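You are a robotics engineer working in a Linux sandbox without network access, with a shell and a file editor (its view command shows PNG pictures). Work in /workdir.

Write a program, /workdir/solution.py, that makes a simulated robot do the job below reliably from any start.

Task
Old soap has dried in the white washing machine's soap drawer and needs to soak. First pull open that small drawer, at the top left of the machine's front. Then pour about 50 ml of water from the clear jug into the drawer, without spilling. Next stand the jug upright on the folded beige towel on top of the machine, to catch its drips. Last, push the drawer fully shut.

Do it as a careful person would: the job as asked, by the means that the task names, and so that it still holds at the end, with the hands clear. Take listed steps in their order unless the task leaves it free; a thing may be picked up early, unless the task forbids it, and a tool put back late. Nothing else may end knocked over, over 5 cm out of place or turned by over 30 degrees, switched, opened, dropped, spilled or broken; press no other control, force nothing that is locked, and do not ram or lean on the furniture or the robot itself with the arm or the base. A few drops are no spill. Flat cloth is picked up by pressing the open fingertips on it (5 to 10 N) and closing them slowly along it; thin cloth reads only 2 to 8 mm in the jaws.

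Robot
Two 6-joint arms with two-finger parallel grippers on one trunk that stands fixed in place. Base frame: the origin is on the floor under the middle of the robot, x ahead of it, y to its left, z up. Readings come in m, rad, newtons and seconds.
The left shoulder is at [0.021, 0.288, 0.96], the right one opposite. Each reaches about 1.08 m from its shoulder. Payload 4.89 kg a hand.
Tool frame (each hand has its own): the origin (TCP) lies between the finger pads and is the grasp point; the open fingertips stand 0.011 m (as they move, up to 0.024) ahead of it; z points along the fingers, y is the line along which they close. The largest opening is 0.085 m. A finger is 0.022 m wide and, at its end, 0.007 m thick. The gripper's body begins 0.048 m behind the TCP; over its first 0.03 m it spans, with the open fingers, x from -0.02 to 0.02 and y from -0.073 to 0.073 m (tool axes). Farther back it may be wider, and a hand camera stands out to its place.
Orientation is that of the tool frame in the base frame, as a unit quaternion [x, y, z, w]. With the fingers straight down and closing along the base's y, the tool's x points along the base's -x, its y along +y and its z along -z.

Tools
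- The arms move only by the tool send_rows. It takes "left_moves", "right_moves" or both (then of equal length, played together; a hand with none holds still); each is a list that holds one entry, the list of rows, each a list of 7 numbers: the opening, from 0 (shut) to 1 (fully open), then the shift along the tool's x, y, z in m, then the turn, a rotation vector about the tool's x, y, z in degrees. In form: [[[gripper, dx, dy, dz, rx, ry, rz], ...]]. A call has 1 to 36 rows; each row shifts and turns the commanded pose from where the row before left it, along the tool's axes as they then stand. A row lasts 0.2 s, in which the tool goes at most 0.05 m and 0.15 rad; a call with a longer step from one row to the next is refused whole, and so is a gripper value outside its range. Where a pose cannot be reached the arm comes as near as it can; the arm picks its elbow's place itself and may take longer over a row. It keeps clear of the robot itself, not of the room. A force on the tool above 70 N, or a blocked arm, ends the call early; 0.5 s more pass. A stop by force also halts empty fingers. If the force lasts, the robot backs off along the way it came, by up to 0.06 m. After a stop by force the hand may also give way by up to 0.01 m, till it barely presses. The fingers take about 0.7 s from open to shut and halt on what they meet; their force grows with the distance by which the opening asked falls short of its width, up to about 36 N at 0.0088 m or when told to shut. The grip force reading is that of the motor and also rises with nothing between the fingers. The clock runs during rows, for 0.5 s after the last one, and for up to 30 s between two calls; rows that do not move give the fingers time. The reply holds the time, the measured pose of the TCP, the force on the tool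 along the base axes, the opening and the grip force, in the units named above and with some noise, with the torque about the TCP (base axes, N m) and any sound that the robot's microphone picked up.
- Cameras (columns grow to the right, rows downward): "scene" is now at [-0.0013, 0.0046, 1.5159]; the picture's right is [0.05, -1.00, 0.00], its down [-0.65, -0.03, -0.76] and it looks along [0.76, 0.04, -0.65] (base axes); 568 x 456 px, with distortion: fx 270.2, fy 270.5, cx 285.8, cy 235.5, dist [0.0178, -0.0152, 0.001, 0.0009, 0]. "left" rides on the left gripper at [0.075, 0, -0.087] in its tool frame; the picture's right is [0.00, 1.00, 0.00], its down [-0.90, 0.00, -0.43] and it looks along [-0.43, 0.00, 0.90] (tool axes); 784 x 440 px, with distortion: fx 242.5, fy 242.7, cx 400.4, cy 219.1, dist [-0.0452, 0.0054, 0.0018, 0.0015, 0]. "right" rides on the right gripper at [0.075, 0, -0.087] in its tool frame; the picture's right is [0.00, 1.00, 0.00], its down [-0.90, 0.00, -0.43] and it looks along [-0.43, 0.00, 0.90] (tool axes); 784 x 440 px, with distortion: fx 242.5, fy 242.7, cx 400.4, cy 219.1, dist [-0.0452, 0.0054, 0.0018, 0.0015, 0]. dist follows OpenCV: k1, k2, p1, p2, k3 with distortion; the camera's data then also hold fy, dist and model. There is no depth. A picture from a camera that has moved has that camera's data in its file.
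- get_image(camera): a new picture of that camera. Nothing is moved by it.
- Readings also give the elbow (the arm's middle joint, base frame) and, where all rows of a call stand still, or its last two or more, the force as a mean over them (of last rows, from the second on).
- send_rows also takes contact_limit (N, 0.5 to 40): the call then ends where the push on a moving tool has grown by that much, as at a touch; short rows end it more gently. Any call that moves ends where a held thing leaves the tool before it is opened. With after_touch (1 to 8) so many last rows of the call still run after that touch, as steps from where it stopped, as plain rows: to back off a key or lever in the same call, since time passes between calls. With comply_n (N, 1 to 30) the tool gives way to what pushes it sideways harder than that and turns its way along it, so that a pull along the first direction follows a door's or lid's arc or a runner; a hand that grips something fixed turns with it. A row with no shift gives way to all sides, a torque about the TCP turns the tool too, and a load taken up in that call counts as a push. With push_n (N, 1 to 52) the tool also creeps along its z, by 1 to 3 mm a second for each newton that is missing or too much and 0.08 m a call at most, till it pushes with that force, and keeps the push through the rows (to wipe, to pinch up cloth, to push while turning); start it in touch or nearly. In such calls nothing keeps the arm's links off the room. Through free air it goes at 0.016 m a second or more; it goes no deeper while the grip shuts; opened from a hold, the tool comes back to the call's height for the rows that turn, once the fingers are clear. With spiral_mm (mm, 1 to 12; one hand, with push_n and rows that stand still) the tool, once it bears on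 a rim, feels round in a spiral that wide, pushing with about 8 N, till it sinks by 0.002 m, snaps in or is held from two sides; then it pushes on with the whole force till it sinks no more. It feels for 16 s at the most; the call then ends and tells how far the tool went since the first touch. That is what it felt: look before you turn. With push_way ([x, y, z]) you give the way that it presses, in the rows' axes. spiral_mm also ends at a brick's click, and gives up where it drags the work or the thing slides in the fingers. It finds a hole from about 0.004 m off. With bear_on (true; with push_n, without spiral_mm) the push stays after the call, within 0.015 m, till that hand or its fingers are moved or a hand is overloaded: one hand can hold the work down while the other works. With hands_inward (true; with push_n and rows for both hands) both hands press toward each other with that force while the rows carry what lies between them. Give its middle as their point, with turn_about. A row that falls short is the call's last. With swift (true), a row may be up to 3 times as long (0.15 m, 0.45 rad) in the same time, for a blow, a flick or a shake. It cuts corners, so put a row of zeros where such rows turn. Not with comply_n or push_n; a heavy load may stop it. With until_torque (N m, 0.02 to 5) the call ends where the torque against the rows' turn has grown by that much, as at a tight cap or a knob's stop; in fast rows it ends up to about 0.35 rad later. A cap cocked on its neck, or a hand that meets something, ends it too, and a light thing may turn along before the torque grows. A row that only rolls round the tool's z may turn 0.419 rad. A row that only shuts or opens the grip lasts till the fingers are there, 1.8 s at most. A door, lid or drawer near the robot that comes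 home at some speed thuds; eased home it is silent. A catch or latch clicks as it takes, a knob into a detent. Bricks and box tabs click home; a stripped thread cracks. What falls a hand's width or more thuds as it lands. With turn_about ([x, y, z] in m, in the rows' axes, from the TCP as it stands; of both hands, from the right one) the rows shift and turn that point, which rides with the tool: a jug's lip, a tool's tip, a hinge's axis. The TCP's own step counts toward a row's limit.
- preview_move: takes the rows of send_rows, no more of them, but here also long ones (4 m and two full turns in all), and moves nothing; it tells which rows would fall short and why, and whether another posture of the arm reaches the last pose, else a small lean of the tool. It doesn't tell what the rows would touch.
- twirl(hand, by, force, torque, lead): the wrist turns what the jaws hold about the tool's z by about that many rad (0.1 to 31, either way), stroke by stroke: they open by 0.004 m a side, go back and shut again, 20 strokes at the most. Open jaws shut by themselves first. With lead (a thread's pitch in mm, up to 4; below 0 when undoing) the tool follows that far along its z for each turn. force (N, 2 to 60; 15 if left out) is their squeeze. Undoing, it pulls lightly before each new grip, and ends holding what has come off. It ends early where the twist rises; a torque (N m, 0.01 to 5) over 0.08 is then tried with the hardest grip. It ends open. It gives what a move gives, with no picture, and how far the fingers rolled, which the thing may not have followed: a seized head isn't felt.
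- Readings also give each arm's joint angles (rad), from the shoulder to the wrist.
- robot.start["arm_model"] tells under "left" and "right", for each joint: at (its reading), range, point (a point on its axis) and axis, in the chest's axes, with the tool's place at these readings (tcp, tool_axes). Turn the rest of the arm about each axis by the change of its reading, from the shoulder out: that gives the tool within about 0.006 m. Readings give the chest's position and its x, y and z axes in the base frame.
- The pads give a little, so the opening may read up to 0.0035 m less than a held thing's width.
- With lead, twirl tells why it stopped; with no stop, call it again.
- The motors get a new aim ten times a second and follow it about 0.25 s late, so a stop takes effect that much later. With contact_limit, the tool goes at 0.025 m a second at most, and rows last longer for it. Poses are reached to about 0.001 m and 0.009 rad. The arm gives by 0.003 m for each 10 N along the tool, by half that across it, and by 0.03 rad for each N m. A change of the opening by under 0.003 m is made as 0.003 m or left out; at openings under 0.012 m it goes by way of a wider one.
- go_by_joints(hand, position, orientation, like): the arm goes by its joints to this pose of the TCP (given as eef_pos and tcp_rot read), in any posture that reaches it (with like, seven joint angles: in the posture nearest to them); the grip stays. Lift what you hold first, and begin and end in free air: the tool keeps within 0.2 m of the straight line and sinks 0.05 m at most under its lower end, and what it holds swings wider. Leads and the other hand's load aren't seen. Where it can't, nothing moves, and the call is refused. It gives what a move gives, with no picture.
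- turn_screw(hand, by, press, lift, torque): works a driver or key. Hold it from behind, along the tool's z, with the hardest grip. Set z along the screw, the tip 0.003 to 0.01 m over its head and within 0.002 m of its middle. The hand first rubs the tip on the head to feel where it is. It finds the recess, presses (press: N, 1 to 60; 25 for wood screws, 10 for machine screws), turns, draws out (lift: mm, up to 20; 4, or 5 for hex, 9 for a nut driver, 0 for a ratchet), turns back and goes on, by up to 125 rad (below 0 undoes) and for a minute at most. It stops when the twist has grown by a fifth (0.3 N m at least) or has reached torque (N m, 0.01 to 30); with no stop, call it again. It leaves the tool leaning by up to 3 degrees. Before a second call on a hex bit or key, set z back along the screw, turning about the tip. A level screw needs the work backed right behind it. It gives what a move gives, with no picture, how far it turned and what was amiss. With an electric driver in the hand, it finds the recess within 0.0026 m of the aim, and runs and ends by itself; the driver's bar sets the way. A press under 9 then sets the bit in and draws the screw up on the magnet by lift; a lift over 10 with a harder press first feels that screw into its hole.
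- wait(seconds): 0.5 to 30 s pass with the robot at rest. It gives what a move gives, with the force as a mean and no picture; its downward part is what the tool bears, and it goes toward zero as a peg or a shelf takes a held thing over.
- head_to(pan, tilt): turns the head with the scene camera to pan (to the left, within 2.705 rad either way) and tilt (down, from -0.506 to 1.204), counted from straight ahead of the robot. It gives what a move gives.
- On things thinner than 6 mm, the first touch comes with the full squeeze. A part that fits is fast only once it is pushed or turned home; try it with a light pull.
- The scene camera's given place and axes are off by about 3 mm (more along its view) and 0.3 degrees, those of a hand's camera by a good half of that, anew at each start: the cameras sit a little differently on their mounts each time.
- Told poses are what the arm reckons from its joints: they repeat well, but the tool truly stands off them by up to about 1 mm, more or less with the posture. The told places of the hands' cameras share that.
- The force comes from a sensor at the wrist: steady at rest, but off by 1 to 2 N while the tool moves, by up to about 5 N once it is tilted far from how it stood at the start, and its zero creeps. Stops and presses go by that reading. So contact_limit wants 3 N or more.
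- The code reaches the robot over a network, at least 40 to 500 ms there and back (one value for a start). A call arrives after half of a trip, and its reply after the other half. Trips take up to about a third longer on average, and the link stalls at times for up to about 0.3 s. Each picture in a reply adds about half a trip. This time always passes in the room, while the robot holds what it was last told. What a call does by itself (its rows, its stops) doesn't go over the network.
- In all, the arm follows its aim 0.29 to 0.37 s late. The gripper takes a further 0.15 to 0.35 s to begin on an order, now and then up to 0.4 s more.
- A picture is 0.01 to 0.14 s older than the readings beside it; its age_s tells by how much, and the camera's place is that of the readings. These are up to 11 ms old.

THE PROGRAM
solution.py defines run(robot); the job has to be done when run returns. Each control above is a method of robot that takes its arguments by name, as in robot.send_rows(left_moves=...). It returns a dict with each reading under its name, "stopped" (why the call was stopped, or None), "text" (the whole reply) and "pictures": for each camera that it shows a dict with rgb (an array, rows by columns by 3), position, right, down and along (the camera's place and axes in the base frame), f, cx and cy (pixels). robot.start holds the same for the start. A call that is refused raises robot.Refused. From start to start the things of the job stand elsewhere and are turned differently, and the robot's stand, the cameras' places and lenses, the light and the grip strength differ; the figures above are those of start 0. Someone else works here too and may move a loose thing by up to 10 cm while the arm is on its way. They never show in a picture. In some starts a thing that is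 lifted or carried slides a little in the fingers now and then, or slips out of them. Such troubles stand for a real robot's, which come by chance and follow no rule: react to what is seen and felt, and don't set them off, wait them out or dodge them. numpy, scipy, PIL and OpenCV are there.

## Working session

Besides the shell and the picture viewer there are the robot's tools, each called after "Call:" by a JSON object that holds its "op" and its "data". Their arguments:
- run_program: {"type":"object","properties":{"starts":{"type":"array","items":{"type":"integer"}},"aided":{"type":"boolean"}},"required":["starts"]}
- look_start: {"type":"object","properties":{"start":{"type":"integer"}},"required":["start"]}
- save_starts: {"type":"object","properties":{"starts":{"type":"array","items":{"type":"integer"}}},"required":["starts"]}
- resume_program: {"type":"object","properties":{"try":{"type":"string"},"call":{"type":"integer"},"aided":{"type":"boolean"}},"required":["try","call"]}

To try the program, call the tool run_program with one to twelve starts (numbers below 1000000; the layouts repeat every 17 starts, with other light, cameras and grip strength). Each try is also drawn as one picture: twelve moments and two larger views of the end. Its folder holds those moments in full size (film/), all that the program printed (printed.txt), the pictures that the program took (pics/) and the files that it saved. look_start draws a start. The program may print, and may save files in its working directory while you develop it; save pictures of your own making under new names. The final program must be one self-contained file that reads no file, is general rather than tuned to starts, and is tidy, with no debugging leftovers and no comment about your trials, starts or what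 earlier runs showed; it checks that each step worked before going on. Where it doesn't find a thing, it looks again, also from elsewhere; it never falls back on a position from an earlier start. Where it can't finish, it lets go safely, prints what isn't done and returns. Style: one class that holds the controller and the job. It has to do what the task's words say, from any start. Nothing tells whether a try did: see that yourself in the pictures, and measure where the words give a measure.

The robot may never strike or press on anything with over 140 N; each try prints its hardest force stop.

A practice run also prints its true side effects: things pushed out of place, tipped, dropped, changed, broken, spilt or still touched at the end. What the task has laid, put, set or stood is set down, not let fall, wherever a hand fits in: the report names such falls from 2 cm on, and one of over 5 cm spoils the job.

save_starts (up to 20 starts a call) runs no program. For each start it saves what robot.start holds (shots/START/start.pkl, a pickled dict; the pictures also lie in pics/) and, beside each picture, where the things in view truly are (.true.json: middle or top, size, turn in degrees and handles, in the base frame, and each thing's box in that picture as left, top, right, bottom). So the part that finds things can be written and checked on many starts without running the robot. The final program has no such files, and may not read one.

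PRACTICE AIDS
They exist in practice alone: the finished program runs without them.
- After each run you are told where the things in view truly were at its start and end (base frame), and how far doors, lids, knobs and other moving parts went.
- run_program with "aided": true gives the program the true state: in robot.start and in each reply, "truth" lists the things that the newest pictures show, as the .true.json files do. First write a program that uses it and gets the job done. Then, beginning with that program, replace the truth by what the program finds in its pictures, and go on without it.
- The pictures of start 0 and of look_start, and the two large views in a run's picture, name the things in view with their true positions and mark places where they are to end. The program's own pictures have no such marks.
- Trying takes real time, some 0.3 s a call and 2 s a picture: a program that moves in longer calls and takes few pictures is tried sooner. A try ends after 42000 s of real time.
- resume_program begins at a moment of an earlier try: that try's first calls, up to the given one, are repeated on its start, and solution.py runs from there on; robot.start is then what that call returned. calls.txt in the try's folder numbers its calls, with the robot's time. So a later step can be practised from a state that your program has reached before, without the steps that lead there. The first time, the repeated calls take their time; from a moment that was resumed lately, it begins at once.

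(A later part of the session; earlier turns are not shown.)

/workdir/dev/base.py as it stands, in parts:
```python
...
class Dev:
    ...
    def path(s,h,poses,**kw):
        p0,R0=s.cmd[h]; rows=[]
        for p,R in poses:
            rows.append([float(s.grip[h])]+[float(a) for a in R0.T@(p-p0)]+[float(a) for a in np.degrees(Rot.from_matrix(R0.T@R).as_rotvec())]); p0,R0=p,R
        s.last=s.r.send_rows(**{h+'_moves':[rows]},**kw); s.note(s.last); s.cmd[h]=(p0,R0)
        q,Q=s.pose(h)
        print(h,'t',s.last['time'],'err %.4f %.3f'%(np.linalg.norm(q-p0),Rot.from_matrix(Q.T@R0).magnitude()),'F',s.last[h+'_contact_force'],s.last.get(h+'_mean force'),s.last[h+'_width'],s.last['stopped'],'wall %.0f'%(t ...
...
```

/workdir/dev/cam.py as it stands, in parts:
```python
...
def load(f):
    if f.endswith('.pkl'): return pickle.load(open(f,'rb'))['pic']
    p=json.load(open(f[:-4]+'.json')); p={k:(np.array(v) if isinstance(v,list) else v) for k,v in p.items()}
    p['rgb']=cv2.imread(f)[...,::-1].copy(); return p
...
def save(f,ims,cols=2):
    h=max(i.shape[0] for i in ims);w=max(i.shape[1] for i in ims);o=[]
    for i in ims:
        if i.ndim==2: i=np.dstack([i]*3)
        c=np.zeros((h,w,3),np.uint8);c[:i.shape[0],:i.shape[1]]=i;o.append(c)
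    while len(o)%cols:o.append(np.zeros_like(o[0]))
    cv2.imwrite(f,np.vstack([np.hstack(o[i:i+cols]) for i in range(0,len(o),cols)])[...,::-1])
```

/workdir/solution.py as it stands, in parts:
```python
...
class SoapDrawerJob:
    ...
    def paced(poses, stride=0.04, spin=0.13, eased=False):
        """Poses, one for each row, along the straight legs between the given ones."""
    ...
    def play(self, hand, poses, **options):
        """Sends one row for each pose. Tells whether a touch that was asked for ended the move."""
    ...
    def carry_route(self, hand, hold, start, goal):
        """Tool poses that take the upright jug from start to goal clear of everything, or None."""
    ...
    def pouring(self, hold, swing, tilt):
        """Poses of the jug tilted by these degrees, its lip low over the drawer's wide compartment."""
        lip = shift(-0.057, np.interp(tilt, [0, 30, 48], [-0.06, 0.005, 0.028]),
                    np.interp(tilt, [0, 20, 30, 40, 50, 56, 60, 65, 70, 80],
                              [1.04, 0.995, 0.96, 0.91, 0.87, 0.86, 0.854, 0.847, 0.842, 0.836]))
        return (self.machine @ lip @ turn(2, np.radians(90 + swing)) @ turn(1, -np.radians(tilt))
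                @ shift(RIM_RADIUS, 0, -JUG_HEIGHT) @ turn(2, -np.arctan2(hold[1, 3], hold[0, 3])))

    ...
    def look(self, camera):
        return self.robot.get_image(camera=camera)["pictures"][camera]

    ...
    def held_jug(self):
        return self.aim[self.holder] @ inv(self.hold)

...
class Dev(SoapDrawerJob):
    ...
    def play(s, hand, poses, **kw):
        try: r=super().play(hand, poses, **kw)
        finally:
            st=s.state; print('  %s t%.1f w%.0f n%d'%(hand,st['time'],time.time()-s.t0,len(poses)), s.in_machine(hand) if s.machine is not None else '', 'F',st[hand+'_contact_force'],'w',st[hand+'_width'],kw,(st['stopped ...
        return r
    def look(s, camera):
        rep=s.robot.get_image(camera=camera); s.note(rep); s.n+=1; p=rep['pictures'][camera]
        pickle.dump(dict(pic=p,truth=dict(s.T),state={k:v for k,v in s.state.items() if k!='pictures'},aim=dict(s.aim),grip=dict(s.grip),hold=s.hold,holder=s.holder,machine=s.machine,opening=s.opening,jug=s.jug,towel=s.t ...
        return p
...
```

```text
truly, at the end (base frame, m): washing machine soap drawer middle [0.543, 0.111, 0.77], slid to 0.1809 (shut 0.0, open 0.2); water jug middle [0.48, -0.188, 0.624], turned 113.0 degrees; folded hand towel middle [0.788, -0.256, 0.878], turned -117.0 degrees; microwave power dial middle [0.479, 0.69, 1.045], turned to 180.0 degrees (shut 0.0, open 180.0); washing machine power button middle [0.654, -0.22, 0.76], slid to -0.0 (shut 0.0, open 0.002); lid middle [1.019, 0.06, 1.116], turned -88.0 degrees; washing machine program dial middle [0.64, -0.065, 0.776], turned to 0.0 degrees (shut 0.0, open 315.0); microwave door middle [0.249, 0.708, 0.992], turned to 0.0 degrees (shut 0.0, open 100.0); washing machine start button middle [0.659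, -0.325, 0.76], slid to -0.0 (shut 0.0, open 0.002); laundry detergent middle [1.019, 0.06, 0.991], turned -88.0 degrees; wiping cloth middle [1.07, -0.214, 0.861], its own corners [[1.008, -0.149, 0.853], [1.004, -0.159, 0.858], [0.989, -0.168, 0.86], [1.01, -0.149, 0.868]], 28% lying open; microwave timer dial middle [0.479, 0.69, 0.948], turned to -0.0 degrees (shut 0.0, open 300.0); aired towel middle [0.723, 0.719, 1.188], its own corners [[0.731, 0.586, 1.076], [0.728, 0.848, 1.079], [0.719, 0.843, 1.081], [0.725, 0.592, 1.084]], 7% lying open
truly, parts that move: washing machine soap drawer slides from 0 (shut) to 200 (open) mm: 0 at the start, 0 to 180.9 on the way, 180.9 at the end; microwave timer dial turns from 0 (shut) to 300 (open) degrees: -0 at the start, -0 to -0 on the way, -0 at the end; washing machine power button slides from 0 (shut) to 2 (open) mm: -0 at the start, -0 to -0 on the way, -0 at the end; washing machine program dial turns from 0 (shut) to 315 (open) degrees: -0 at the start, -0 to -0 on the way, 0 at the end; washing machine start button slides from 0 (shut) to 2 (open) mm: -0 at the start, -0 to -0 on the way, -0 at the end; microwave door turns from 0 (shut) to 100 (open) degrees: 0 at the start, 0 to 0 on the way, 0 at the end; microwave power dial turns from 0 (shut) to 180 (open) degrees: 180 at the start, 180 to 180 on the way, 180 at the end; washing machine door turns from 0 (shut) to 130 (open) degrees: 0 at the start, 0 to 0 on the way, 0 at the end
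 0.2295 -0.0528  0.9942] F [-1.6, -1.0, 0.3] w 0.0387 {'contact_limit': 4}  
moved 0.0
  right t65.9 w142 n1 [ 0.2295 -0.0528  0.9944] F [-1.3, -1.2, 0.0] w 0.0387 {}  
  right t69.8 w151 n5 [ 0.23   -0.0531  0.9946] F [-0.3, -1.4, -0.1] w 0.0059 {}  
  right t71.5 w156 n3 [ 0.2295 -0.0528  1.0193] F [-0.9, -1.0, -6.6] w 0.0059 {}  
{'name': 'water jug', 'centre': [0.855, 0.032, 0.955], 'size': [0.155, 0.107, 0.16], 'yaw': 1.0, 'tilt': 1, 'foot_top_z': [0.874, 1.037]} weight 6.760000000000001 believed [0.8765 0.0303 0.875 ]
  right t78.6 w229 n14 [-0.057   0.046   1.0228] F [-0.6, -1.6, -7.2] w 0.0044 {}  
{'name': 'water jug', 'centre': [0.559, 0.134, 0.917], 'size': [0.155, 0.107, 0.16], 'yaw': -24.0, 'tilt': 12, 'foot_top_z': [0.826, 1.008]} weight 6.930000000000001 believed [0.5613 0.1102 0.88  ]
  right t85.6 w320 n20 [ 0.1432 -0.3054  1.0758] F [-0.6, -1.5, 0.1] w 0.0 {} stopped in row 19 (right hand): the held thing left the tool; the comm 
Traceback (most recent call last):
  File "solution.py", line 601, in run
    d=Dev(robot); d.run(); d.tag='end'; d.look('scene'); print('.'*1500)
                  ~~~~~^^
  File "solution.py", line 550, in run
    self.stand_on_towel()
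    ~~~~~~~~~~~~~~~~~~~^^
  File "solution.py", line 537, in stand_on_towel
    self.carry(self.landing_route("right", self.hold, self.held_jug(), self.towel_spots()))
    ~~~~~~~~~~^^^^^^^^^^^^^^^^^^^^^^^^^^^^^^^^^^^^^^^^^^^^^^^^^^^^^^^^^^^^^^^^^^^^^^^^^^^^^
  File "solution.py", line 496, in carry
    self.slide(self.holder, *poses, stride=0.035, spin=0.11, eased=True)
    ~~~~~~~~~~^^^^^^^^^^^^^^^^^^^^^^^^^^^^^^^^^^^^^^^^^^^^^^^^^^^^^^^^^^
  File "solution.py", line 223, in slide
    return self.play(hand, self.paced([self.aim[hand], *goals], stride, spin, eased), **options)
           ~~~~~~~~~^^^^^^^^^^^^^^^^^^^^^^^^^^^^^^^^^^^^^^^^^^^^^^^^^^^^^^^^^^^^^^^^^^^^^^^^^^^^
  File "solution.py", line 563, in play
    try: r=super().play(hand, poses, **kw)
           ~~~~~~~~~~~~^^^^^^^^^^^^^^^^^^^
  File "solution.py", line 219, in play
    raise RuntimeError(f"the {hand} arm stopped short ({stopped or 'out of reach'})")
RuntimeError: the right arm stopped short (stopped in row 19 (right hand): the held thing left the tool; the commanded pose is now the measured one)

start 28: the program ran to its end; ended at 107 s after 66 calls; force stops 0; side effects: none; picture: runs/010_start28/film.png
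truly, at the start (base frame, m): washing machine soap drawer middle [0.734, 0.032, 0.77], slid to 0.0 (shut 0.0, open 0.2); water jug middle [0.834, 0.076, 0.93], turned 2.0 degrees; folded hand towel middle [0.748, -0.3, 0.878], turned 83.0 degrees; washing machine program dial middle [0.628, -0.141, 0.776], turned to -0.0 degrees (shut 0.0, open 315.0); washing machine power button middle [0.624, -0.296, 0.76], slid to -0.0 (shut 0.0, open 0.002); microwave power dial middle [0.562, 0.629, 1.045], turned to 180.0 degrees (shut 0.0, open 180.0); washing machine start button middle [0.615, -0.4, 0.76], slid to -0.0 (shut 0.0, open 0.002); microwave timer dial middle [0.562, 0.629, 0.948], turned to -0.0 degrees (shut 0.0, open 300.0)
truly, at the end (base frame, m): washing machine soap drawer middle [0.734, 0.032, 0.77], slid to 0.0 (shut 0.0, open 0.2); water jug middle [0.73, -0.286, 0.973], turned -38.0 degrees; folded hand towel middle [0.748, -0.3, 0.872], turned 83.0 degrees; microwave door middle [0.335, 0.675, 0.992], turned to 0.0 degrees (shut 0.0, open 100.0); microwave power dial middle [0.562, 0.629, 1.045], turned to 180.0 degrees (shut 0.0, open 180.0); microwave timer dial middle [0.562, 0.629, 0.948], turned to -0.0 degrees (shut 0.0, open 300.0)
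truly, parts that move: washing machine soap drawer slides from 0 (shut) to 200 (open) mm: 0 at the start, 0 to 180.8 on the way, 0 at the end; washing machine program dial turns from 0 (shut) to 315 (open) degrees: -0 at the start, -0 to -0 on the way, -0 at the end; washing machine power button slides from 0 (shut) to 2 (open) mm: -0 at the start, -0 to -0 on the way, -0 at the end; microwave power dial turns from 0 (shut) to 180 (open) degrees: 180 at the start, 180 to 180 on the way, 180 at the end; washing machine start button slides from 0 (shut) to 2 (open) mm: -0 at the start, -0 to -0 on the way, -0 at the end; microwave timer dial turns from 0 (shut) to 300 (open) degrees: -0 at the start, -0 to -0 on the way, -0 at the end; microwave door turns from 0 (shut) to 100 (open) degrees: 0 at the start, 0 to 0 on the way, 0 at the end; washing machine door turns from 0 (shut) to 130 (open) degrees: 0 at the start, 0 to 0 on the way, 0 at the end
73, -0.286, 0.973], 'size': [0.155, 0.107, 0.16], 'yaw': -38.0, 'tilt': 0, 'foot_top_z': [0.893, 1.053]} {'name': 'folded hand towel', 'centre': [0.748, -0.3, 0.872], 'size': [0.238, 0.176, 0.055], 'yaw': 83.0, 'tilt': 0, 'foot_top_z': [0.844, 0.899]}
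  right t90.7 w246 n15 [-0.2128 -0.0008  0.8667] F [0.5, -0.9, 0.0] w 0.0 {}  
  right t91.8 w249 n2 [-0.212  -0.0012  0.8067] F [0.2, -0.8, -0.2] w 0.0 {}  
  right t96.3 w262 n19 [-0.0135 -0.0003  0.8068] F [-1.2, -0.3, -0.5] w 0.0 {}  
  right t98.6 w270 n11 [ 0.0025 -0.0001  0.8066] F [-0.9, -1.2, 0.0] w 0.0 {'contact_limit': 10} stopped in row 9 (right hand): the force on the tool changed by as muc 
  right t99.9 w273 n3 [-0.0604 -0.0005  0.8656] F [0.8, -1.7, -0.1] w 0.0 {}  
  right t101.6 w277 n5 [-0.1152 -0.0316  1.0268] F [0.4, -0.8, -0.6] w 0.0849 {}  
opening 0.0
  left t102.6 w280 n1 [-0.3093  0.4821  1.2798] F [0.1, 0.0, -0.4] w 0.0853 {}  
  right t107.1 w289 n19 [-0.2229 -0.617   1.2769] F [-0.2, 0.0, -1.0] w 0.0849 {}  
............................................................................................................................................................................................................................................................................................................................................................................................................................................................................................................................................................................................................................................................................................................................................................................................................................................................................................................................................................................................................................................................................................................................................................................................................................................................................................................................................................................................................................................................................................................................................................

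start 30: the program ran to its end; ended at 128 s after 66 calls; force stops 0; side effects: none; picture: runs/010_start30/film.png
truly, at the start (base frame, m): washing machine soap drawer middle [0.715, 0.084, 0.77], slid to 0.0 (shut 0.0, open 0.2); water jug middle [0.737, 0.13, 0.93], turned 15.0 degrees; folded hand towel middle [0.815, -0.165, 0.878], turned -104.0 degrees; microwave power dial middle [0.503, 0.668, 1.045], turned to 180.0 degrees (shut 0.0, open 180.0); washing machine program dial middle [0.621, -0.096, 0.776], turned to -0.0 degrees (shut 0.0, open 315.0); washing machine power button middle [0.627, -0.251, 0.76], slid to -0.0 (shut 0.0, open 0.002)
truly, at the end (base frame, m): washing machine soap drawer middle [0.715, 0.084, 0.77], slid to 0.0 (shut 0.0, open 0.2); water jug middle [0.801, -0.157, 0.973], turned -18.0 degrees; folded hand towel middle [0.815, -0.165, 0.872], turned -104.0 degrees; microwave power dial middle [0.503, 0.668, 1.045], turned to 180.0 degrees (shut 0.0, open 180.0); microwave door middle [0.274, 0.698, 0.992], turned to 0.0 degrees (shut 0.0, open 100.0); microwave timer dial middle [0.503, 0.668, 0.948], turned to -0.0 degrees (shut 0.0, open 300.0); aired towel middle [0.748, 0.683, 1.188], its own corners [[0.749, 0.549, 1.076], [0.761, 0.812, 1.079], [0.751, 0.807, 1.081], [0.743, 0.555, 1.084]], 7% lying open
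truly, parts that move: washing machine soap drawer slides from 0 (shut) to 200 (open) mm: 0 at the start, 0 to 180.7 on the way, 0 at the end; microwave power dial turns from 0 (shut) to 180 (open) degrees: 180 at the start, 180 to 180 on the way, 180 at the end; washing machine program dial turns from 0 (shut) to 315 (open) degrees: -0 at the start, -0 to -0 on the way, -0 at the end; washing machine power button slides from 0 (shut) to 2 (open) mm: -0 at the start, -0 to -0 on the way, -0 at the end; microwave door turns from 0 (shut) to 100 (open) degrees: 0 at the start, 0 to 0 on the way, 0 at the end; microwave timer dial turns from 0 (shut) to 300 (open) degrees: -0 at the start, -0 to -0 on the way, -0 at the end; washing machine door turns from 0 (shut) to 130 (open) degrees: 0 at the start, 0 to 0 on the way, 0 at the end; washing machine start button slides from 0 (shut) to 2 (open) mm: -0 at the start, -0 to -0 on the way, -0 at the end
1, -0.157, 0.973], 'size': [0.155, 0.107, 0.16], 'yaw': -18.0, 'tilt': 0, 'foot_top_z': [0.893, 1.053]} {'name': 'folded hand towel', 'centre': [0.815, -0.165, 0.872], 'size': [0.238, 0.176, 0.055], 'yaw': -104.0, 'tilt': 0, 'foot_top_z': [0.844, 0.899]}
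  right t108.5 w286 n14 [-0.2115 -0.002   0.8654] F [1.2, -0.1, 0.5] w 0.0 {}  
  right t109.9 w290 n2 [-0.2112 -0.0024  0.8051] F [1.0, 0.1, 0.6] w 0.0 {}  
  right t114.7 w303 n19 [-0.0127 -0.0014  0.8053] F [-0.8, 0.1, 0.3] w 0.0 {}  
  right t117.1 w311 n11 [ 0.0006 -0.001   0.8055] F [0.6, -0.4, 0.3] w 0.0 {'contact_limit': 10} stopped in row 8 (right hand): the force on the tool changed by as muc 
  right t118.7 w314 n3 [-0.0609 -0.0006  0.8651] F [0.8, 0.2, -0.3] w 0.0 {}  
  right t120.7 w318 n5 [-0.1155 -0.0304  1.0266] F [0.7, -0.1, -0.1] w 0.0848 {}  
opening 0.0
  left t122.5 w323 n1 [-0.2545  0.4582  1.2803] F [0.0, 0.2, -0.3] w 0.0852 {}  
  right t127.5 w332 n20 [-0.2476 -0.6434  1.2773] F [0.2, 0.4, 0.1] w 0.0848 {}  
............................................................................................................................................................................................................................................................................................................................................................................................................................................................................................................................................................................................................................................................................................................................................................................................................................................................................................................................................................................................................................................................................................................................................................................................................................................................................................................................................................................................................................................................................................................................................................

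start 31: the program ran to its end; ended at 127 s after 66 calls; force stops 0; side effects: none; picture: runs/010_start31/film.png
truly, at the start (base frame, m): washing machine soap drawer middle [0.726, 0.156, 0.77], slid to 0.0 (shut 0.0, open 0.2); water jug middle [0.74, 0.142, 0.93], turned -167.0 degrees; folded hand towel middle [0.805, -0.083, 0.878], turned -172.0 degrees; washing machine power button middle [0.659, -0.184, 0.76], slid to -0.0 (shut 0.0, open 0.002); washing machine start button middle [0.664, -0.288, 0.76], slid to -0.0 (shut 0.0, open 0.002); washing machine program dial middle [0.643, -0.029, 0.776], turned to -0.0 degrees (shut 0.0, open 315.0)
truly, at the end (base frame, m): washing machine soap drawer middle [0.722, 0.156, 0.77], slid to 0.0037 (shut 0.0, open 0.2); water jug middle [0.829, -0.077, 0.973], turned -160.0 degrees; folded hand towel middle [0.805, -0.083, 0.872], turned -172.0 degrees; microwave power dial middle [0.478, 0.725, 1.045], turned to 180.0 degrees (shut 0.0, open 180.0); microwave door middle [0.247, 0.741, 0.992], turned to 0.0 degrees (shut 0.0, open 100.0); microwave timer dial middle [0.478, 0.725, 0.948], turned to -0.0 degrees (shut 0.0, open 300.0); aired towel middle [0.721, 0.756, 1.188], its own corners [[0.73, 0.623, 1.076], [0.726, 0.885, 1.079], [0.716, 0.88, 1.081], [0.724, 0.628, 1.084]], 7% lying open
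truly, parts that move: washing machine soap drawer slides from 0 (shut) to 200 (open) mm: 0 at the start, 0 to 180.1 on the way, 3.7 at the end; washing machine power button slides from 0 (shut) to 2 (open) mm: -0 at the start, -0 to -0 on the way, -0 at the end; washing machine start button slides from 0 (shut) to 2 (open) mm: -0 at the start, -0 to -0 on the way, -0 at the end; washing machine program dial turns from 0 (shut) to 315 (open) degrees: -0 at the start, -0 to -0 on the way, -0 at the end; microwave power dial turns from 0 (shut) to 180 (open) degrees: 180 at the start, 180 to 180 on the way, 180 at the end; microwave door turns from 0 (shut) to 100 (open) degrees: 0 at the start, 0 to 0 on the way, 0 at the end; microwave timer dial turns from 0 (shut) to 300 (open) degrees: -0 at the start, -0 to -0 on the way, -0 at the end; washing machine door turns from 0 (shut) to 130 (open) degrees: 0 at the start, 0 to 0 on the way, 0 at the end
077, 0.973], 'size': [0.155, 0.107, 0.16], 'yaw': -160.0, 'tilt': 0, 'foot_top_z': [0.893, 1.053]} {'name': 'folded hand towel', 'centre': [0.805, -0.083, 0.872], 'size': [0.238, 0.176, 0.055], 'yaw': -172.0, 'tilt': 0, 'foot_top_z': [0.844, 0.899]}
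  right t107.1 w279 n14 [-0.21   -0.0002  0.8671] F [1.5, -1.6, -0.4] w 0.0 {}  
  right t108.5 w283 n2 [-0.2108  0.0002  0.8069] F [1.6, -1.4, 0.3] w 0.0 {}  
  right t113.3 w296 n19 [-0.0127 -0.0004  0.8064] F [0.1, -2.4, 0.5] w 0.0 {}  
  right t115.7 w304 n11 [0.0008 0.0002 0.8069] F [-8.0, -3.9, 3.1] w 0.0 {'contact_limit': 10} stopped in row 8 (right hand): the force on the tool changed by as muc 
  right t117.3 w308 n3 [-0.0606 -0.0004  0.865 ] F [1.9, -0.8, -0.3] w 0.0 {}  
  right t119.4 w312 n5 [-0.1147 -0.0307  1.0262] F [1.2, -1.3, -1.3] w 0.0851 {}  
opening 0.0037
  left t121.0 w316 n1 [-0.2397  0.4077  1.2801] F [-0.2, 0.2, 0.3] w 0.0851 {}  
  right t126.5 w327 n22 [-0.2937 -0.6927  1.2779] F [0.8, -0.6, 0.8] w 0.0851 {}  
............................................................................................................................................................................................................................................................................................................................................................................................................................................................................................................................................................................................................................................................................................................................................................................................................................................................................................................................................................................................................................................................................................................................................................................................................................................................................................................................................................................................................................................................................................................................................................

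start 32: the program ran to its end; ended at 123 s after 66 calls; force stops 0; side effects: none; picture: runs/010_start32/film.png
truly, at the start (base frame, m): washing machine soap drawer middle [0.673, 0.181, 0.77], slid to 0.0 (shut 0.0, open 0.2); water jug middle [0.775, 0.051, 0.93], turned -146.0 degrees; folded hand towel middle [0.75, -0.169, 0.878], turned -177.0 degrees; washing machine power button middle [0.609, -0.158, 0.76], slid to -0.0 (shut 0.0, open 0.002); washing machine start button middle [0.614, -0.263, 0.76], slid to -0.0 (shut 0.0, open 0.002); washing machine program dial middle [0.592, -0.004, 0.776], turned to -0.0 degrees (shut 0.0, open 315.0)
truly, at the end (base frame, m): washing machine soap drawer middle [0.673, 0.181, 0.77], slid to -0.0 (shut 0.0, open 0.2); water jug middle [0.772, -0.155, 0.973], turned -139.0 degrees; folded hand towel middle [0.75, -0.169, 0.871], turned -177.0 degrees; microwave timer dial middle [0.422, 0.749, 0.948], turned to -0.0 degrees (shut 0.0, open 300.0); aired towel middle [0.666, 0.782, 1.188], its own corners [[0.675, 0.648, 1.076], [0.669, 0.911, 1.079], [0.659, 0.905, 1.081], [0.669, 0.654, 1.084]], 7% lying open; microwave door middle [0.191, 0.764, 0.992], turned to 0.0 degrees (shut 0.0, open 100.0)
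truly, parts that move: washing machine soap drawer slides from 0 (shut) to 200 (open) mm: 0 at the start, 0 to 179.6 on the way, -0 at the end; washing machine power button slides from 0 (shut) to 2 (open) mm: -0 at the start, -0 to -0 on the way, -0 at the end; washing machine start button slides from 0 (shut) to 2 (open) mm: -0 at the start, -0 to -0 on the way, -0 at the end; washing machine program dial turns from 0 (shut) to 315 (open) degrees: -0 at the start, -0 to -0 on the way, -0 at the end; microwave timer dial turns from 0 (shut) to 300 (open) degrees: -0 at the start, -0 to -0 on the way, -0 at the end; microwave door turns from 0 (shut) to 100 (open) degrees: 0 at the start, 0 to 0 on the way, 0 at the end; washing machine door turns from 0 (shut) to 130 (open) degrees: 0 at the start, 0 to 0 on the way, 0 at the end; microwave power dial turns from 0 (shut) to 180 (open) degrees: 180 at the start, 180 to 180 on the way, 180 at the end
, 0.973], 'size': [0.155, 0.107, 0.16], 'yaw': -139.0, 'tilt': 0, 'foot_top_z': [0.893, 1.053]} {'name': 'folded hand towel', 'centre': [0.75, -0.169, 0.871], 'size': [0.238, 0.176, 0.055], 'yaw': -177.0, 'tilt': 0, 'foot_top_z': [0.844, 0.899]}
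  right t104.1 w250 n15 [-0.2081  0.0006  0.866 ] F [-0.6, -1.4, -0.6] w 0.0 {}  
  right t105.4 w253 n2 [-0.2082  0.0009  0.8062] F [-0.4, -1.1, -0.3] w 0.0 {}  
  right t110.1 w265 n19 [-0.0102 -0.0003  0.8062] F [-1.6, -0.6, -0.2] w 0.0 {}  
  right t112.5 w272 n11 [0.0038 0.0002 0.806 ] F [-1.8, -1.0, 0.1] w 0.0 {'contact_limit': 10} stopped in row 8 (right hand): the force on the tool changed by as muc 
  right t114.0 w276 n3 [-0.0607 -0.0005  0.8659] F [-0.3, -1.4, -0.8] w 0.0 {}  
  right t115.9 w279 n5 [-0.1154 -0.0303  1.0265] F [-0.4, -1.2, -0.6] w 0.0853 {}  
opening -0.0
  left t117.5 w283 n1 [-0.1898  0.3793  1.2803] F [-0.3, 0.1, 0.1] w 0.0853 {}  
  right t122.8 w293 n22 [-0.2449 -0.7185  1.2792] F [0.1, 0.1, 0.0] w 0.0853 {}  
............................................................................................................................................................................................................................................................................................................................................................................................................................................................................................................................................................................................................................................................................................................................................................................................................................................................................................................................................................................................................................................................................................................................................................................................................................................................................................................................................................................................................................................................................................................................................................
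```

```bash
cd /workdir; python3 - <<'E'
import sys,glob,pickle; sys.path.insert(0,'dev')
from cam import *
fs=sorted(glob.glob('runs/010_start27/shot_*.pkl')); print([f[17:] for f in fs])
save('/tmp/a.png',[load(f)['rgb'] for f in fs[7:11]],2)
for f in sorted(glob.glob('runs/0[01][09]_start*/shot_*held*.pkl')):
    d=pickle.load(open(f,'rb')); h=d['holder']; s=d['state']; print(f[9:],s[h+'_width'],s[h+'_grasp_force'],d['truth']['water jug']['tilt'],d['truth']['water jug']['centre'][2],s[h+'_contact_force'][2],s[h+'_moment'],'lean %.0f'%np.degrees(np.arcsin(-d['hold'][2,0])))
E
ls runs/010_start27/film; tail -8 runs/010_start27/calls.txt | cut -c1-300
```

```text
['shot_01_survey_scene.pkl', 'shot_02_drawer_right.pkl', 'shot_03_drawer_right.pkl', 'shot_04_drawer_right.pkl', 'shot_05_jug_right.pkl', 'shot_06_jug_right.pkl', 'shot_07_near_right.pkl', 'shot_08_near_right.pkl', 'shot_09_held_right.pkl', 'shot_10_held_right.pkl', 'shot_11_towel_scene.pkl']
start19/shot_09_held_right.pkl 0.0044 17.8 0 0.955 -6.8 [0.3, -0.24, 0.02] lean 14
start19/shot_10_held_right.pkl 0.0044 17.3 0 0.961 -6.4 [0.37, -0.1, 0.04] lean 14
start19/shot_12_held_right.pkl 0.0044 17.4 0 1.009 -6.8 [0.24, -0.17, 0.03] lean 14
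start24/shot_09_held_right.pkl 0.0057 26.2 1 0.955 -7.6 [-0.18, 0.11, -0.06] lean 14
start24/shot_10_held_right.pkl 0.0057 25.0 1 0.961 -6.2 [0.28, 0.12, 0.0] lean 14
start24/shot_12_held_right.pkl 0.0057 25.4 1 1.011 -6.0 [0.26, 0.08, -0.01] lean 14
start29/shot_09_held_left.pkl 0.0064 42.8 1 0.956 -6.9 [0.46, 0.43, 0.08] lean 24
start29/shot_14_held_right.pkl 0.0068 42.8 1 0.955 -7.4 [0.09, 0.47, 0.07] lean 24
start29/shot_15_held_right.pkl 0.0068 42.5 1 0.961 -5.8 [0.39, 0.08, 0.06] lean 24
start29/shot_17_held_right.pkl 0.0068 42.7 1 1.01 -6.5 [0.41, 0.03, 0.09] lean 24
start18/shot_09_held_right.pkl 0.006 37.5 1 0.956 -7.0 [0.21, 0.33, 0.02] lean 14
start18/shot_10_held_right.pkl 0.006 37.2 1 0.962 -7.2 [0.45, 0.14, 0.01] lean 14
start18/shot_12_held_right.pkl 0.006 37.7 1 1.011 -7.5 [0.43, 0.05, 0.02] lean 14
start20/shot_09_held_right.pkl 0.0059 19.3 1 0.955 -7.7 [0.13, 0.09, -0.04] lean 14
start20/shot_10_held_right.pkl 0.0065 19.9 2 0.956 -6.8 [0.23, -0.01, -0.01] lean 14
start20/shot_12_held_right.pkl 0.0065 20.1 2 1.006 -7.4 [0.19, -0.13, -0.03] lean 14
start21/shot_09_held_right.pkl 0.0057 34.3 2 0.953 -7.2 [0.24, 0.19, -0.01] lean 14
start21/shot_10_held_right.pkl 0.0057 34.6 5 0.954 -6.9 [0.4, 0.05, 0.01] lean 14
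start21/shot_12_held_right.pkl 0.0057 34.3 5 1.005 -7.1 [0.28, 0.03, -0.01] lean 14
start22/shot_09_held_right.pkl 0.0054 29.8 0 0.955 -5.9 [-0.01, 0.33, -0.01] lean 14
start22/shot_10_held_right.pkl 0.0054 30.4 1 0.961 -5.6 [0.2, 0.23, 0.01] lean 14
start22/shot_12_held_right.pkl 0.0054 29.7 1 1.011 -6.1 [0.13, 0.08, -0.01] lean 14
start23/shot_09_held_right.pkl 0.0065 35.2 0 0.954 -6.5 [0.39, 0.32, 0.07] lean 24
start23/shot_10_held_right.pkl 0.0065 34.2 1 0.961 -7.0 [0.28, -0.23, -0.01] lean 24
start23/shot_12_held_right.pkl 0.0065 34.6 1 1.01 -6.2 [0.16, -0.12, -0.05] lean 24
start25/shot_09_held_right.pkl 0.0053 25.6 0 0.955 -6.5 [0.0, 0.28, -0.02] lean 14
start25/shot_10_held_right.pkl 0.0056 25.8 1 0.959 -6.8 [0.44, -0.02, 0.02] lean 14
start25/shot_12_held_right.pkl 0.0056 26.1 1 1.011 -6.2 [0.37, -0.03, 0.02] lean 14
start26/shot_09_held_right.pkl 0.0072 23.0 6 0.949 -7.3 [0.24, 0.25, 0.01] lean 24
start26/shot_10_held_right.pkl 0.0072 22.4 6 0.954 -6.4 [0.37, 0.23, 0.0] lean 24
start26/shot_12_held_right.pkl 0.0072 22.6 9 1.0 -6.4 [0.3, 0.27, -0.02] lean 24
start27/shot_09_held_right.pkl 0.0059 39.8 1 0.955 -6.6 [0.47, 0.11, 0.06] lean 24
start27/shot_10_held_right.pkl 0.0044 37.1 12 0.917 -7.2 [0.41, 0.06, 0.06] lean 24
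start28/shot_09_held_right.pkl 0.0059 41.2 1 0.955 -6.9 [0.37, 0.24, 0.03] lean 24
start28/shot_10_held_right.pkl 0.0059 41.6 1 0.961 -6.8 [0.43, 0.03, 0.08] lean 24
start28/shot_12_held_right.pkl 0.0059 41.4 1 1.01 -6.6 [0.31, -0.01, 0.03] lean 24
start30/shot_09_held_right.pkl 0.0056 42.5 0 0.955 -6.1 [0.19, 0.24, -0.02] lean 14
start30/shot_10_held_right.pkl 0.0056 42.6 1 0.961 -5.7 [0.3, 0.02, -0.01] lean 14
start30/shot_12_held_right.pkl 0.0053 42.2 2 1.008 -6.0 [0.2, 0.0, -0.06] lean 14
start31/shot_09_held_right.pkl 0.0059 24.6 1 0.957 -7.4 [0.42, 0.23, -0.02] lean 24
start31/shot_10_held_right.pkl 0.0059 24.8 1 0.961 -7.6 [0.5, 0.15, 0.03] lean 24
start31/shot_12_held_right.pkl 0.0059 25.4 1 1.01 -7.8 [0.38, 0.14, -0.02] lean 24
start32/shot_09_held_right.pkl 0.006 22.7 1 0.955 -6.0 [0.4, 0.08, 0.04] lean 14
start32/shot_10_held_right.pkl 0.006 23.2 1 0.961 -6.1 [0.43, 0.01, 0.04] lean 14
start32/shot_12_held_right.pkl 0.006 22.4 1 1.011 -5.9 [0.38, 0.07, 0.03] lean 14
00_0s.png
01_7s.png
02_13s.png
03_18s.png
04_30s.png
05_36s.png
06_49s.png
07_54s.png
08_66s.png
09_72s.png
10_81s.png
11_86s.png
36 72.9 s wait
37 73.2 s get_image
38 74.8 s wait
39 78.6 s send_rows
40 78.9 s get_image
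41 80.5 s wait
42 80.8 s get_image
43 85.6 s send_rows
```

View /tmp/a.png

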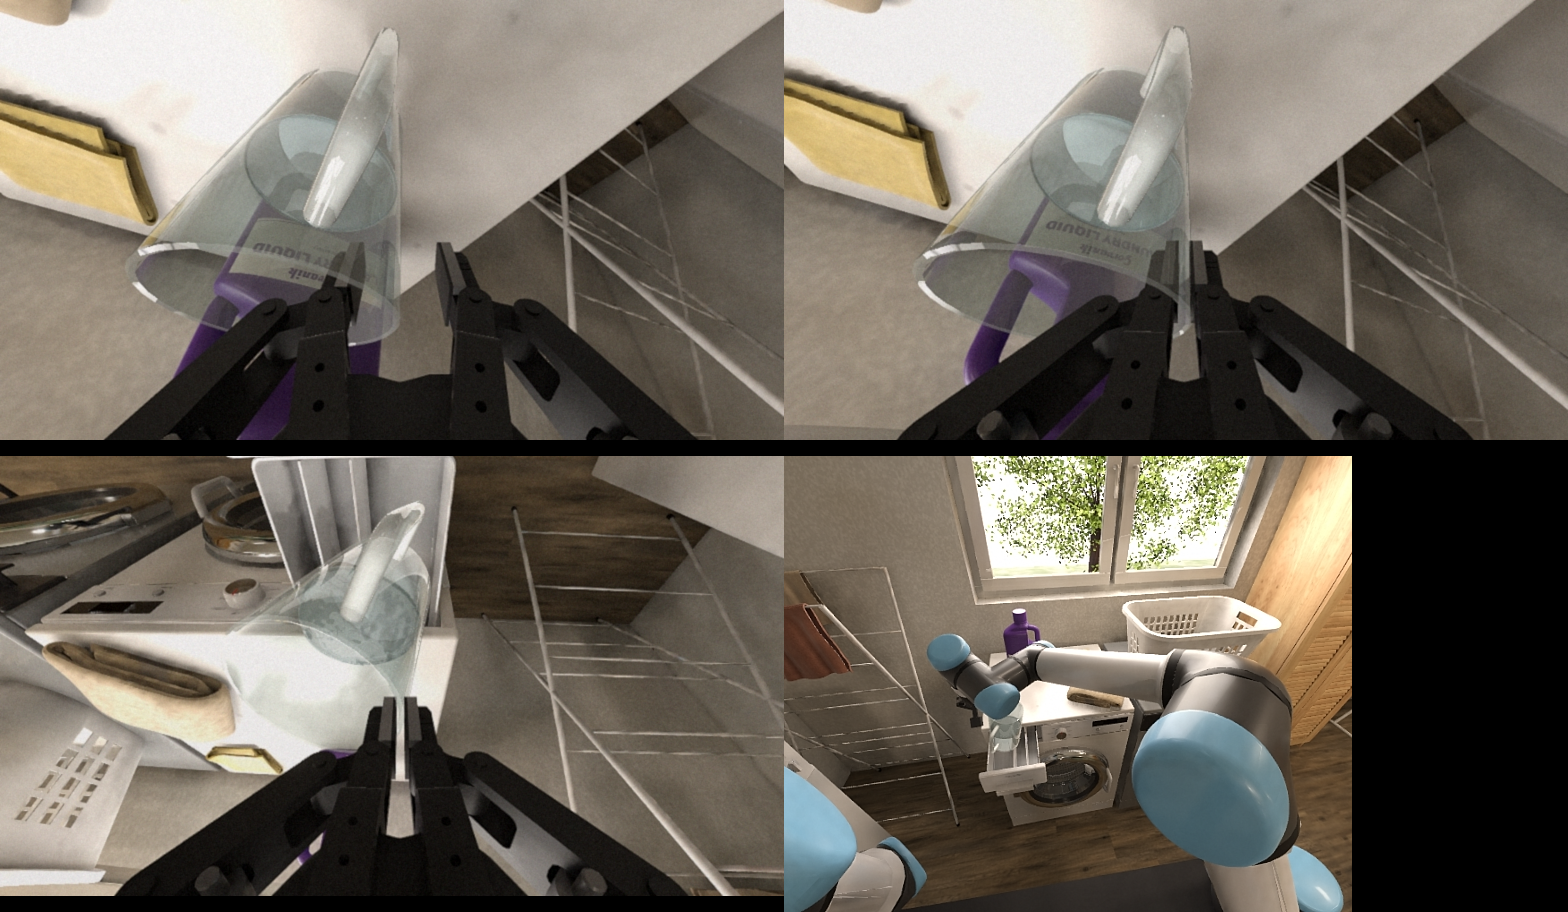

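```bash
cd /workdir; cat > /tmp/x.py <<'E'
import pickle,numpy as np
d=pickle.load(open('runs/010_start27/shot_09_held_right.pkl','rb'))
s=''.join(open('dev/%s.py'%f).read() for f in('p0_head','p1_arm','p2_plan','p4_tmp','p5_job','w_data'))
s+='''
def run(robot):
    d=Dev(robot); d.holder='right'; d.grip['right']=0; d.opening=0.18
'''
for k in('machine','hold','jug','towel','bottle'): s+='    d.%s=np.array(%r)\n'%(k,d[k].tolist())
s+='    d.aim["right"]=np.array(%r)\n'%d['aim']['right'].tolist()
s+='''    P=d.paced(d.carry_route("right",d.hold,d.held_jug(),d.pouring(d.hold,0,0)),0.035,0.11,True)
    for i in range(0,len(P),2):
        d.play('right',P[i:i+2]); d.tag='held'; d.look('right'); j=d.T['water jug']; print(j['tilt'],j['centre'],j['foot_top_z'],d.state['right_grasp_force'])
'''
open('solution.py','w').write(s)
E
python3 /tmp/x.py
```

```text
(no output)
```

Call:
{"op": "resume_program", "data": {"try": "010_start27", "call": 38, "aided": true}}

```text
start 27: the program ran to its end; ended at 90 s after 14 calls; force stops 0; side effects: water jug is still touched; picture: runs/011_start27/film.png
truly, at the start (base frame, m): washing machine soap drawer middle [0.723, 0.119, 0.77], slid to 0.0 (shut 0.0, open 0.2); water jug middle [0.857, 0.03, 0.93], turned 1.0 degrees; folded hand towel middle [0.778, -0.237, 0.878], turned -114.0 degrees; aired towel middle [0.723, 0.719, 1.188], its own corners [[0.731, 0.586, 1.076], [0.728, 0.848, 1.079], [0.719, 0.843, 1.081], [0.725, 0.592, 1.084]], 7% lying open; microwave timer dial middle [0.479, 0.69, 0.948], turned to -0.0 degrees (shut 0.0, open 300.0); washing machine power button middle [0.654, -0.22, 0.76], slid to -0.0 (shut 0.0, open 0.002); washing machine program dial middle [0.64,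 -0.065, 0.776], turned to -0.0 degrees (shut 0.0, open 315.0); washing machine start button middle [0.659, -0.325, 0.76], slid to -0.0 (shut 0.0, open 0.002)
truly, at the end (base frame, m): washing machine soap drawer middle [0.543, 0.111, 0.77], slid to 0.1809 (shut 0.0, open 0.2); water jug middle [0.55, 0.123, 0.927], turned -22.0 degrees; folded hand towel middle [0.778, -0.237, 0.878], turned -114.0 degrees; microwave power dial middle [0.479, 0.69, 1.045], turned to 180.0 degrees (shut 0.0, open 180.0); washing machine program dial middle [0.64, -0.065, 0.776], turned to -0.0 degrees (shut 0.0, open 315.0); microwave door middle [0.249, 0.708, 0.992], turned to 0.0 degrees (shut 0.0, open 100.0); microwave timer dial middle [0.479, 0.69, 0.948], turned to -0.0 degrees (shut 0.0, open 300.0); aired towel middle [0.723, 0.719, 1.188], its own corners [[0.731, 0.586, 1.076], [0.728, 0.848, 1.079], [0.719, 0.843, 1.081], [0.725, 0.592, 1.084]], 7% lying open
truly, parts that move: washing machine soap drawer slides from 0 (shut) to 200 (open) mm: 0 at the start, 0 to 180.9 on the way, 180.9 at the end; microwave timer dial turns from 0 (shut) to 300 (open) degrees: -0 at the start, -0 to -0 on the way, -0 at the end; washing machine power button slides from 0 (shut) to 2 (open) mm: -0 at the start, -0 to -0 on the way, -0 at the end; washing machine program dial turns from 0 (shut) to 315 (open) degrees: -0 at the start, -0 to -0 on the way, -0 at the end; washing machine start button slides from 0 (shut) to 2 (open) mm: -0 at the start, -0 to -0 on the way, -0 at the end; microwave door turns from 0 (shut) to 100 (open) degrees: 0 at the start, 0 to 0 on the way, 0 at the end; washing machine door turns from 0 (shut) to 130 (open) degrees: 0 at the start, 0 to 0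 on the way, 0 at the end; microwave power dial turns from 0 (shut) to 180 (open) degrees: 180 at the start, 180 to 180 on the way, 180 at the end
  right t76.2 w4 n2 [ 0.2182 -0.0494  1.0236] F [-1.3, -1.0, -6.6] w 0.0059 {}  
1 [0.843, 0.035, 0.96] [0.878, 1.042] 38.6
  right t78.2 w9 n2 [ 0.1765 -0.0335  1.0253] F [-3.1, -0.1, 0.6] w 0.0048 {}  
2 [0.8, 0.046, 0.932] [0.849, 1.014] 9.0
  right t80.9 w17 n2 [ 0.1205 -0.0142  1.0232] F [-0.8, -1.6, 0.0] w 0.0033 {}  
0 [0.741, 0.065, 0.93] [0.85, 1.01] 35.7
  right t83.0 w23 n2 [0.0585 0.0071 1.0237] F [-0.4, -1.4, 0.0] w 0.0033 {}  
0 [0.673, 0.084, 0.93] [0.85, 1.011] 36.1
  right t84.9 w29 n2 [0.0008 0.0272 1.023 ] F [0.0, -0.7, 0.6] w 0.0033 {}  
1 [0.611, 0.102, 0.93] [0.848, 1.011] 36.5
  right t87.6 w37 n2 [-0.04    0.0404  1.0233] F [-1.6, -1.0, -0.7] w 0.0035 {}  
4 [0.569, 0.118, 0.927] [0.843, 1.011] 35.6
  right t89.6 w42 n2 [-0.0567  0.0466  1.0231] F [-0.2, -1.3, 0.0] w 0.0035 {}  
4 [0.551, 0.123, 0.927] [0.843, 1.011] 36.8
```

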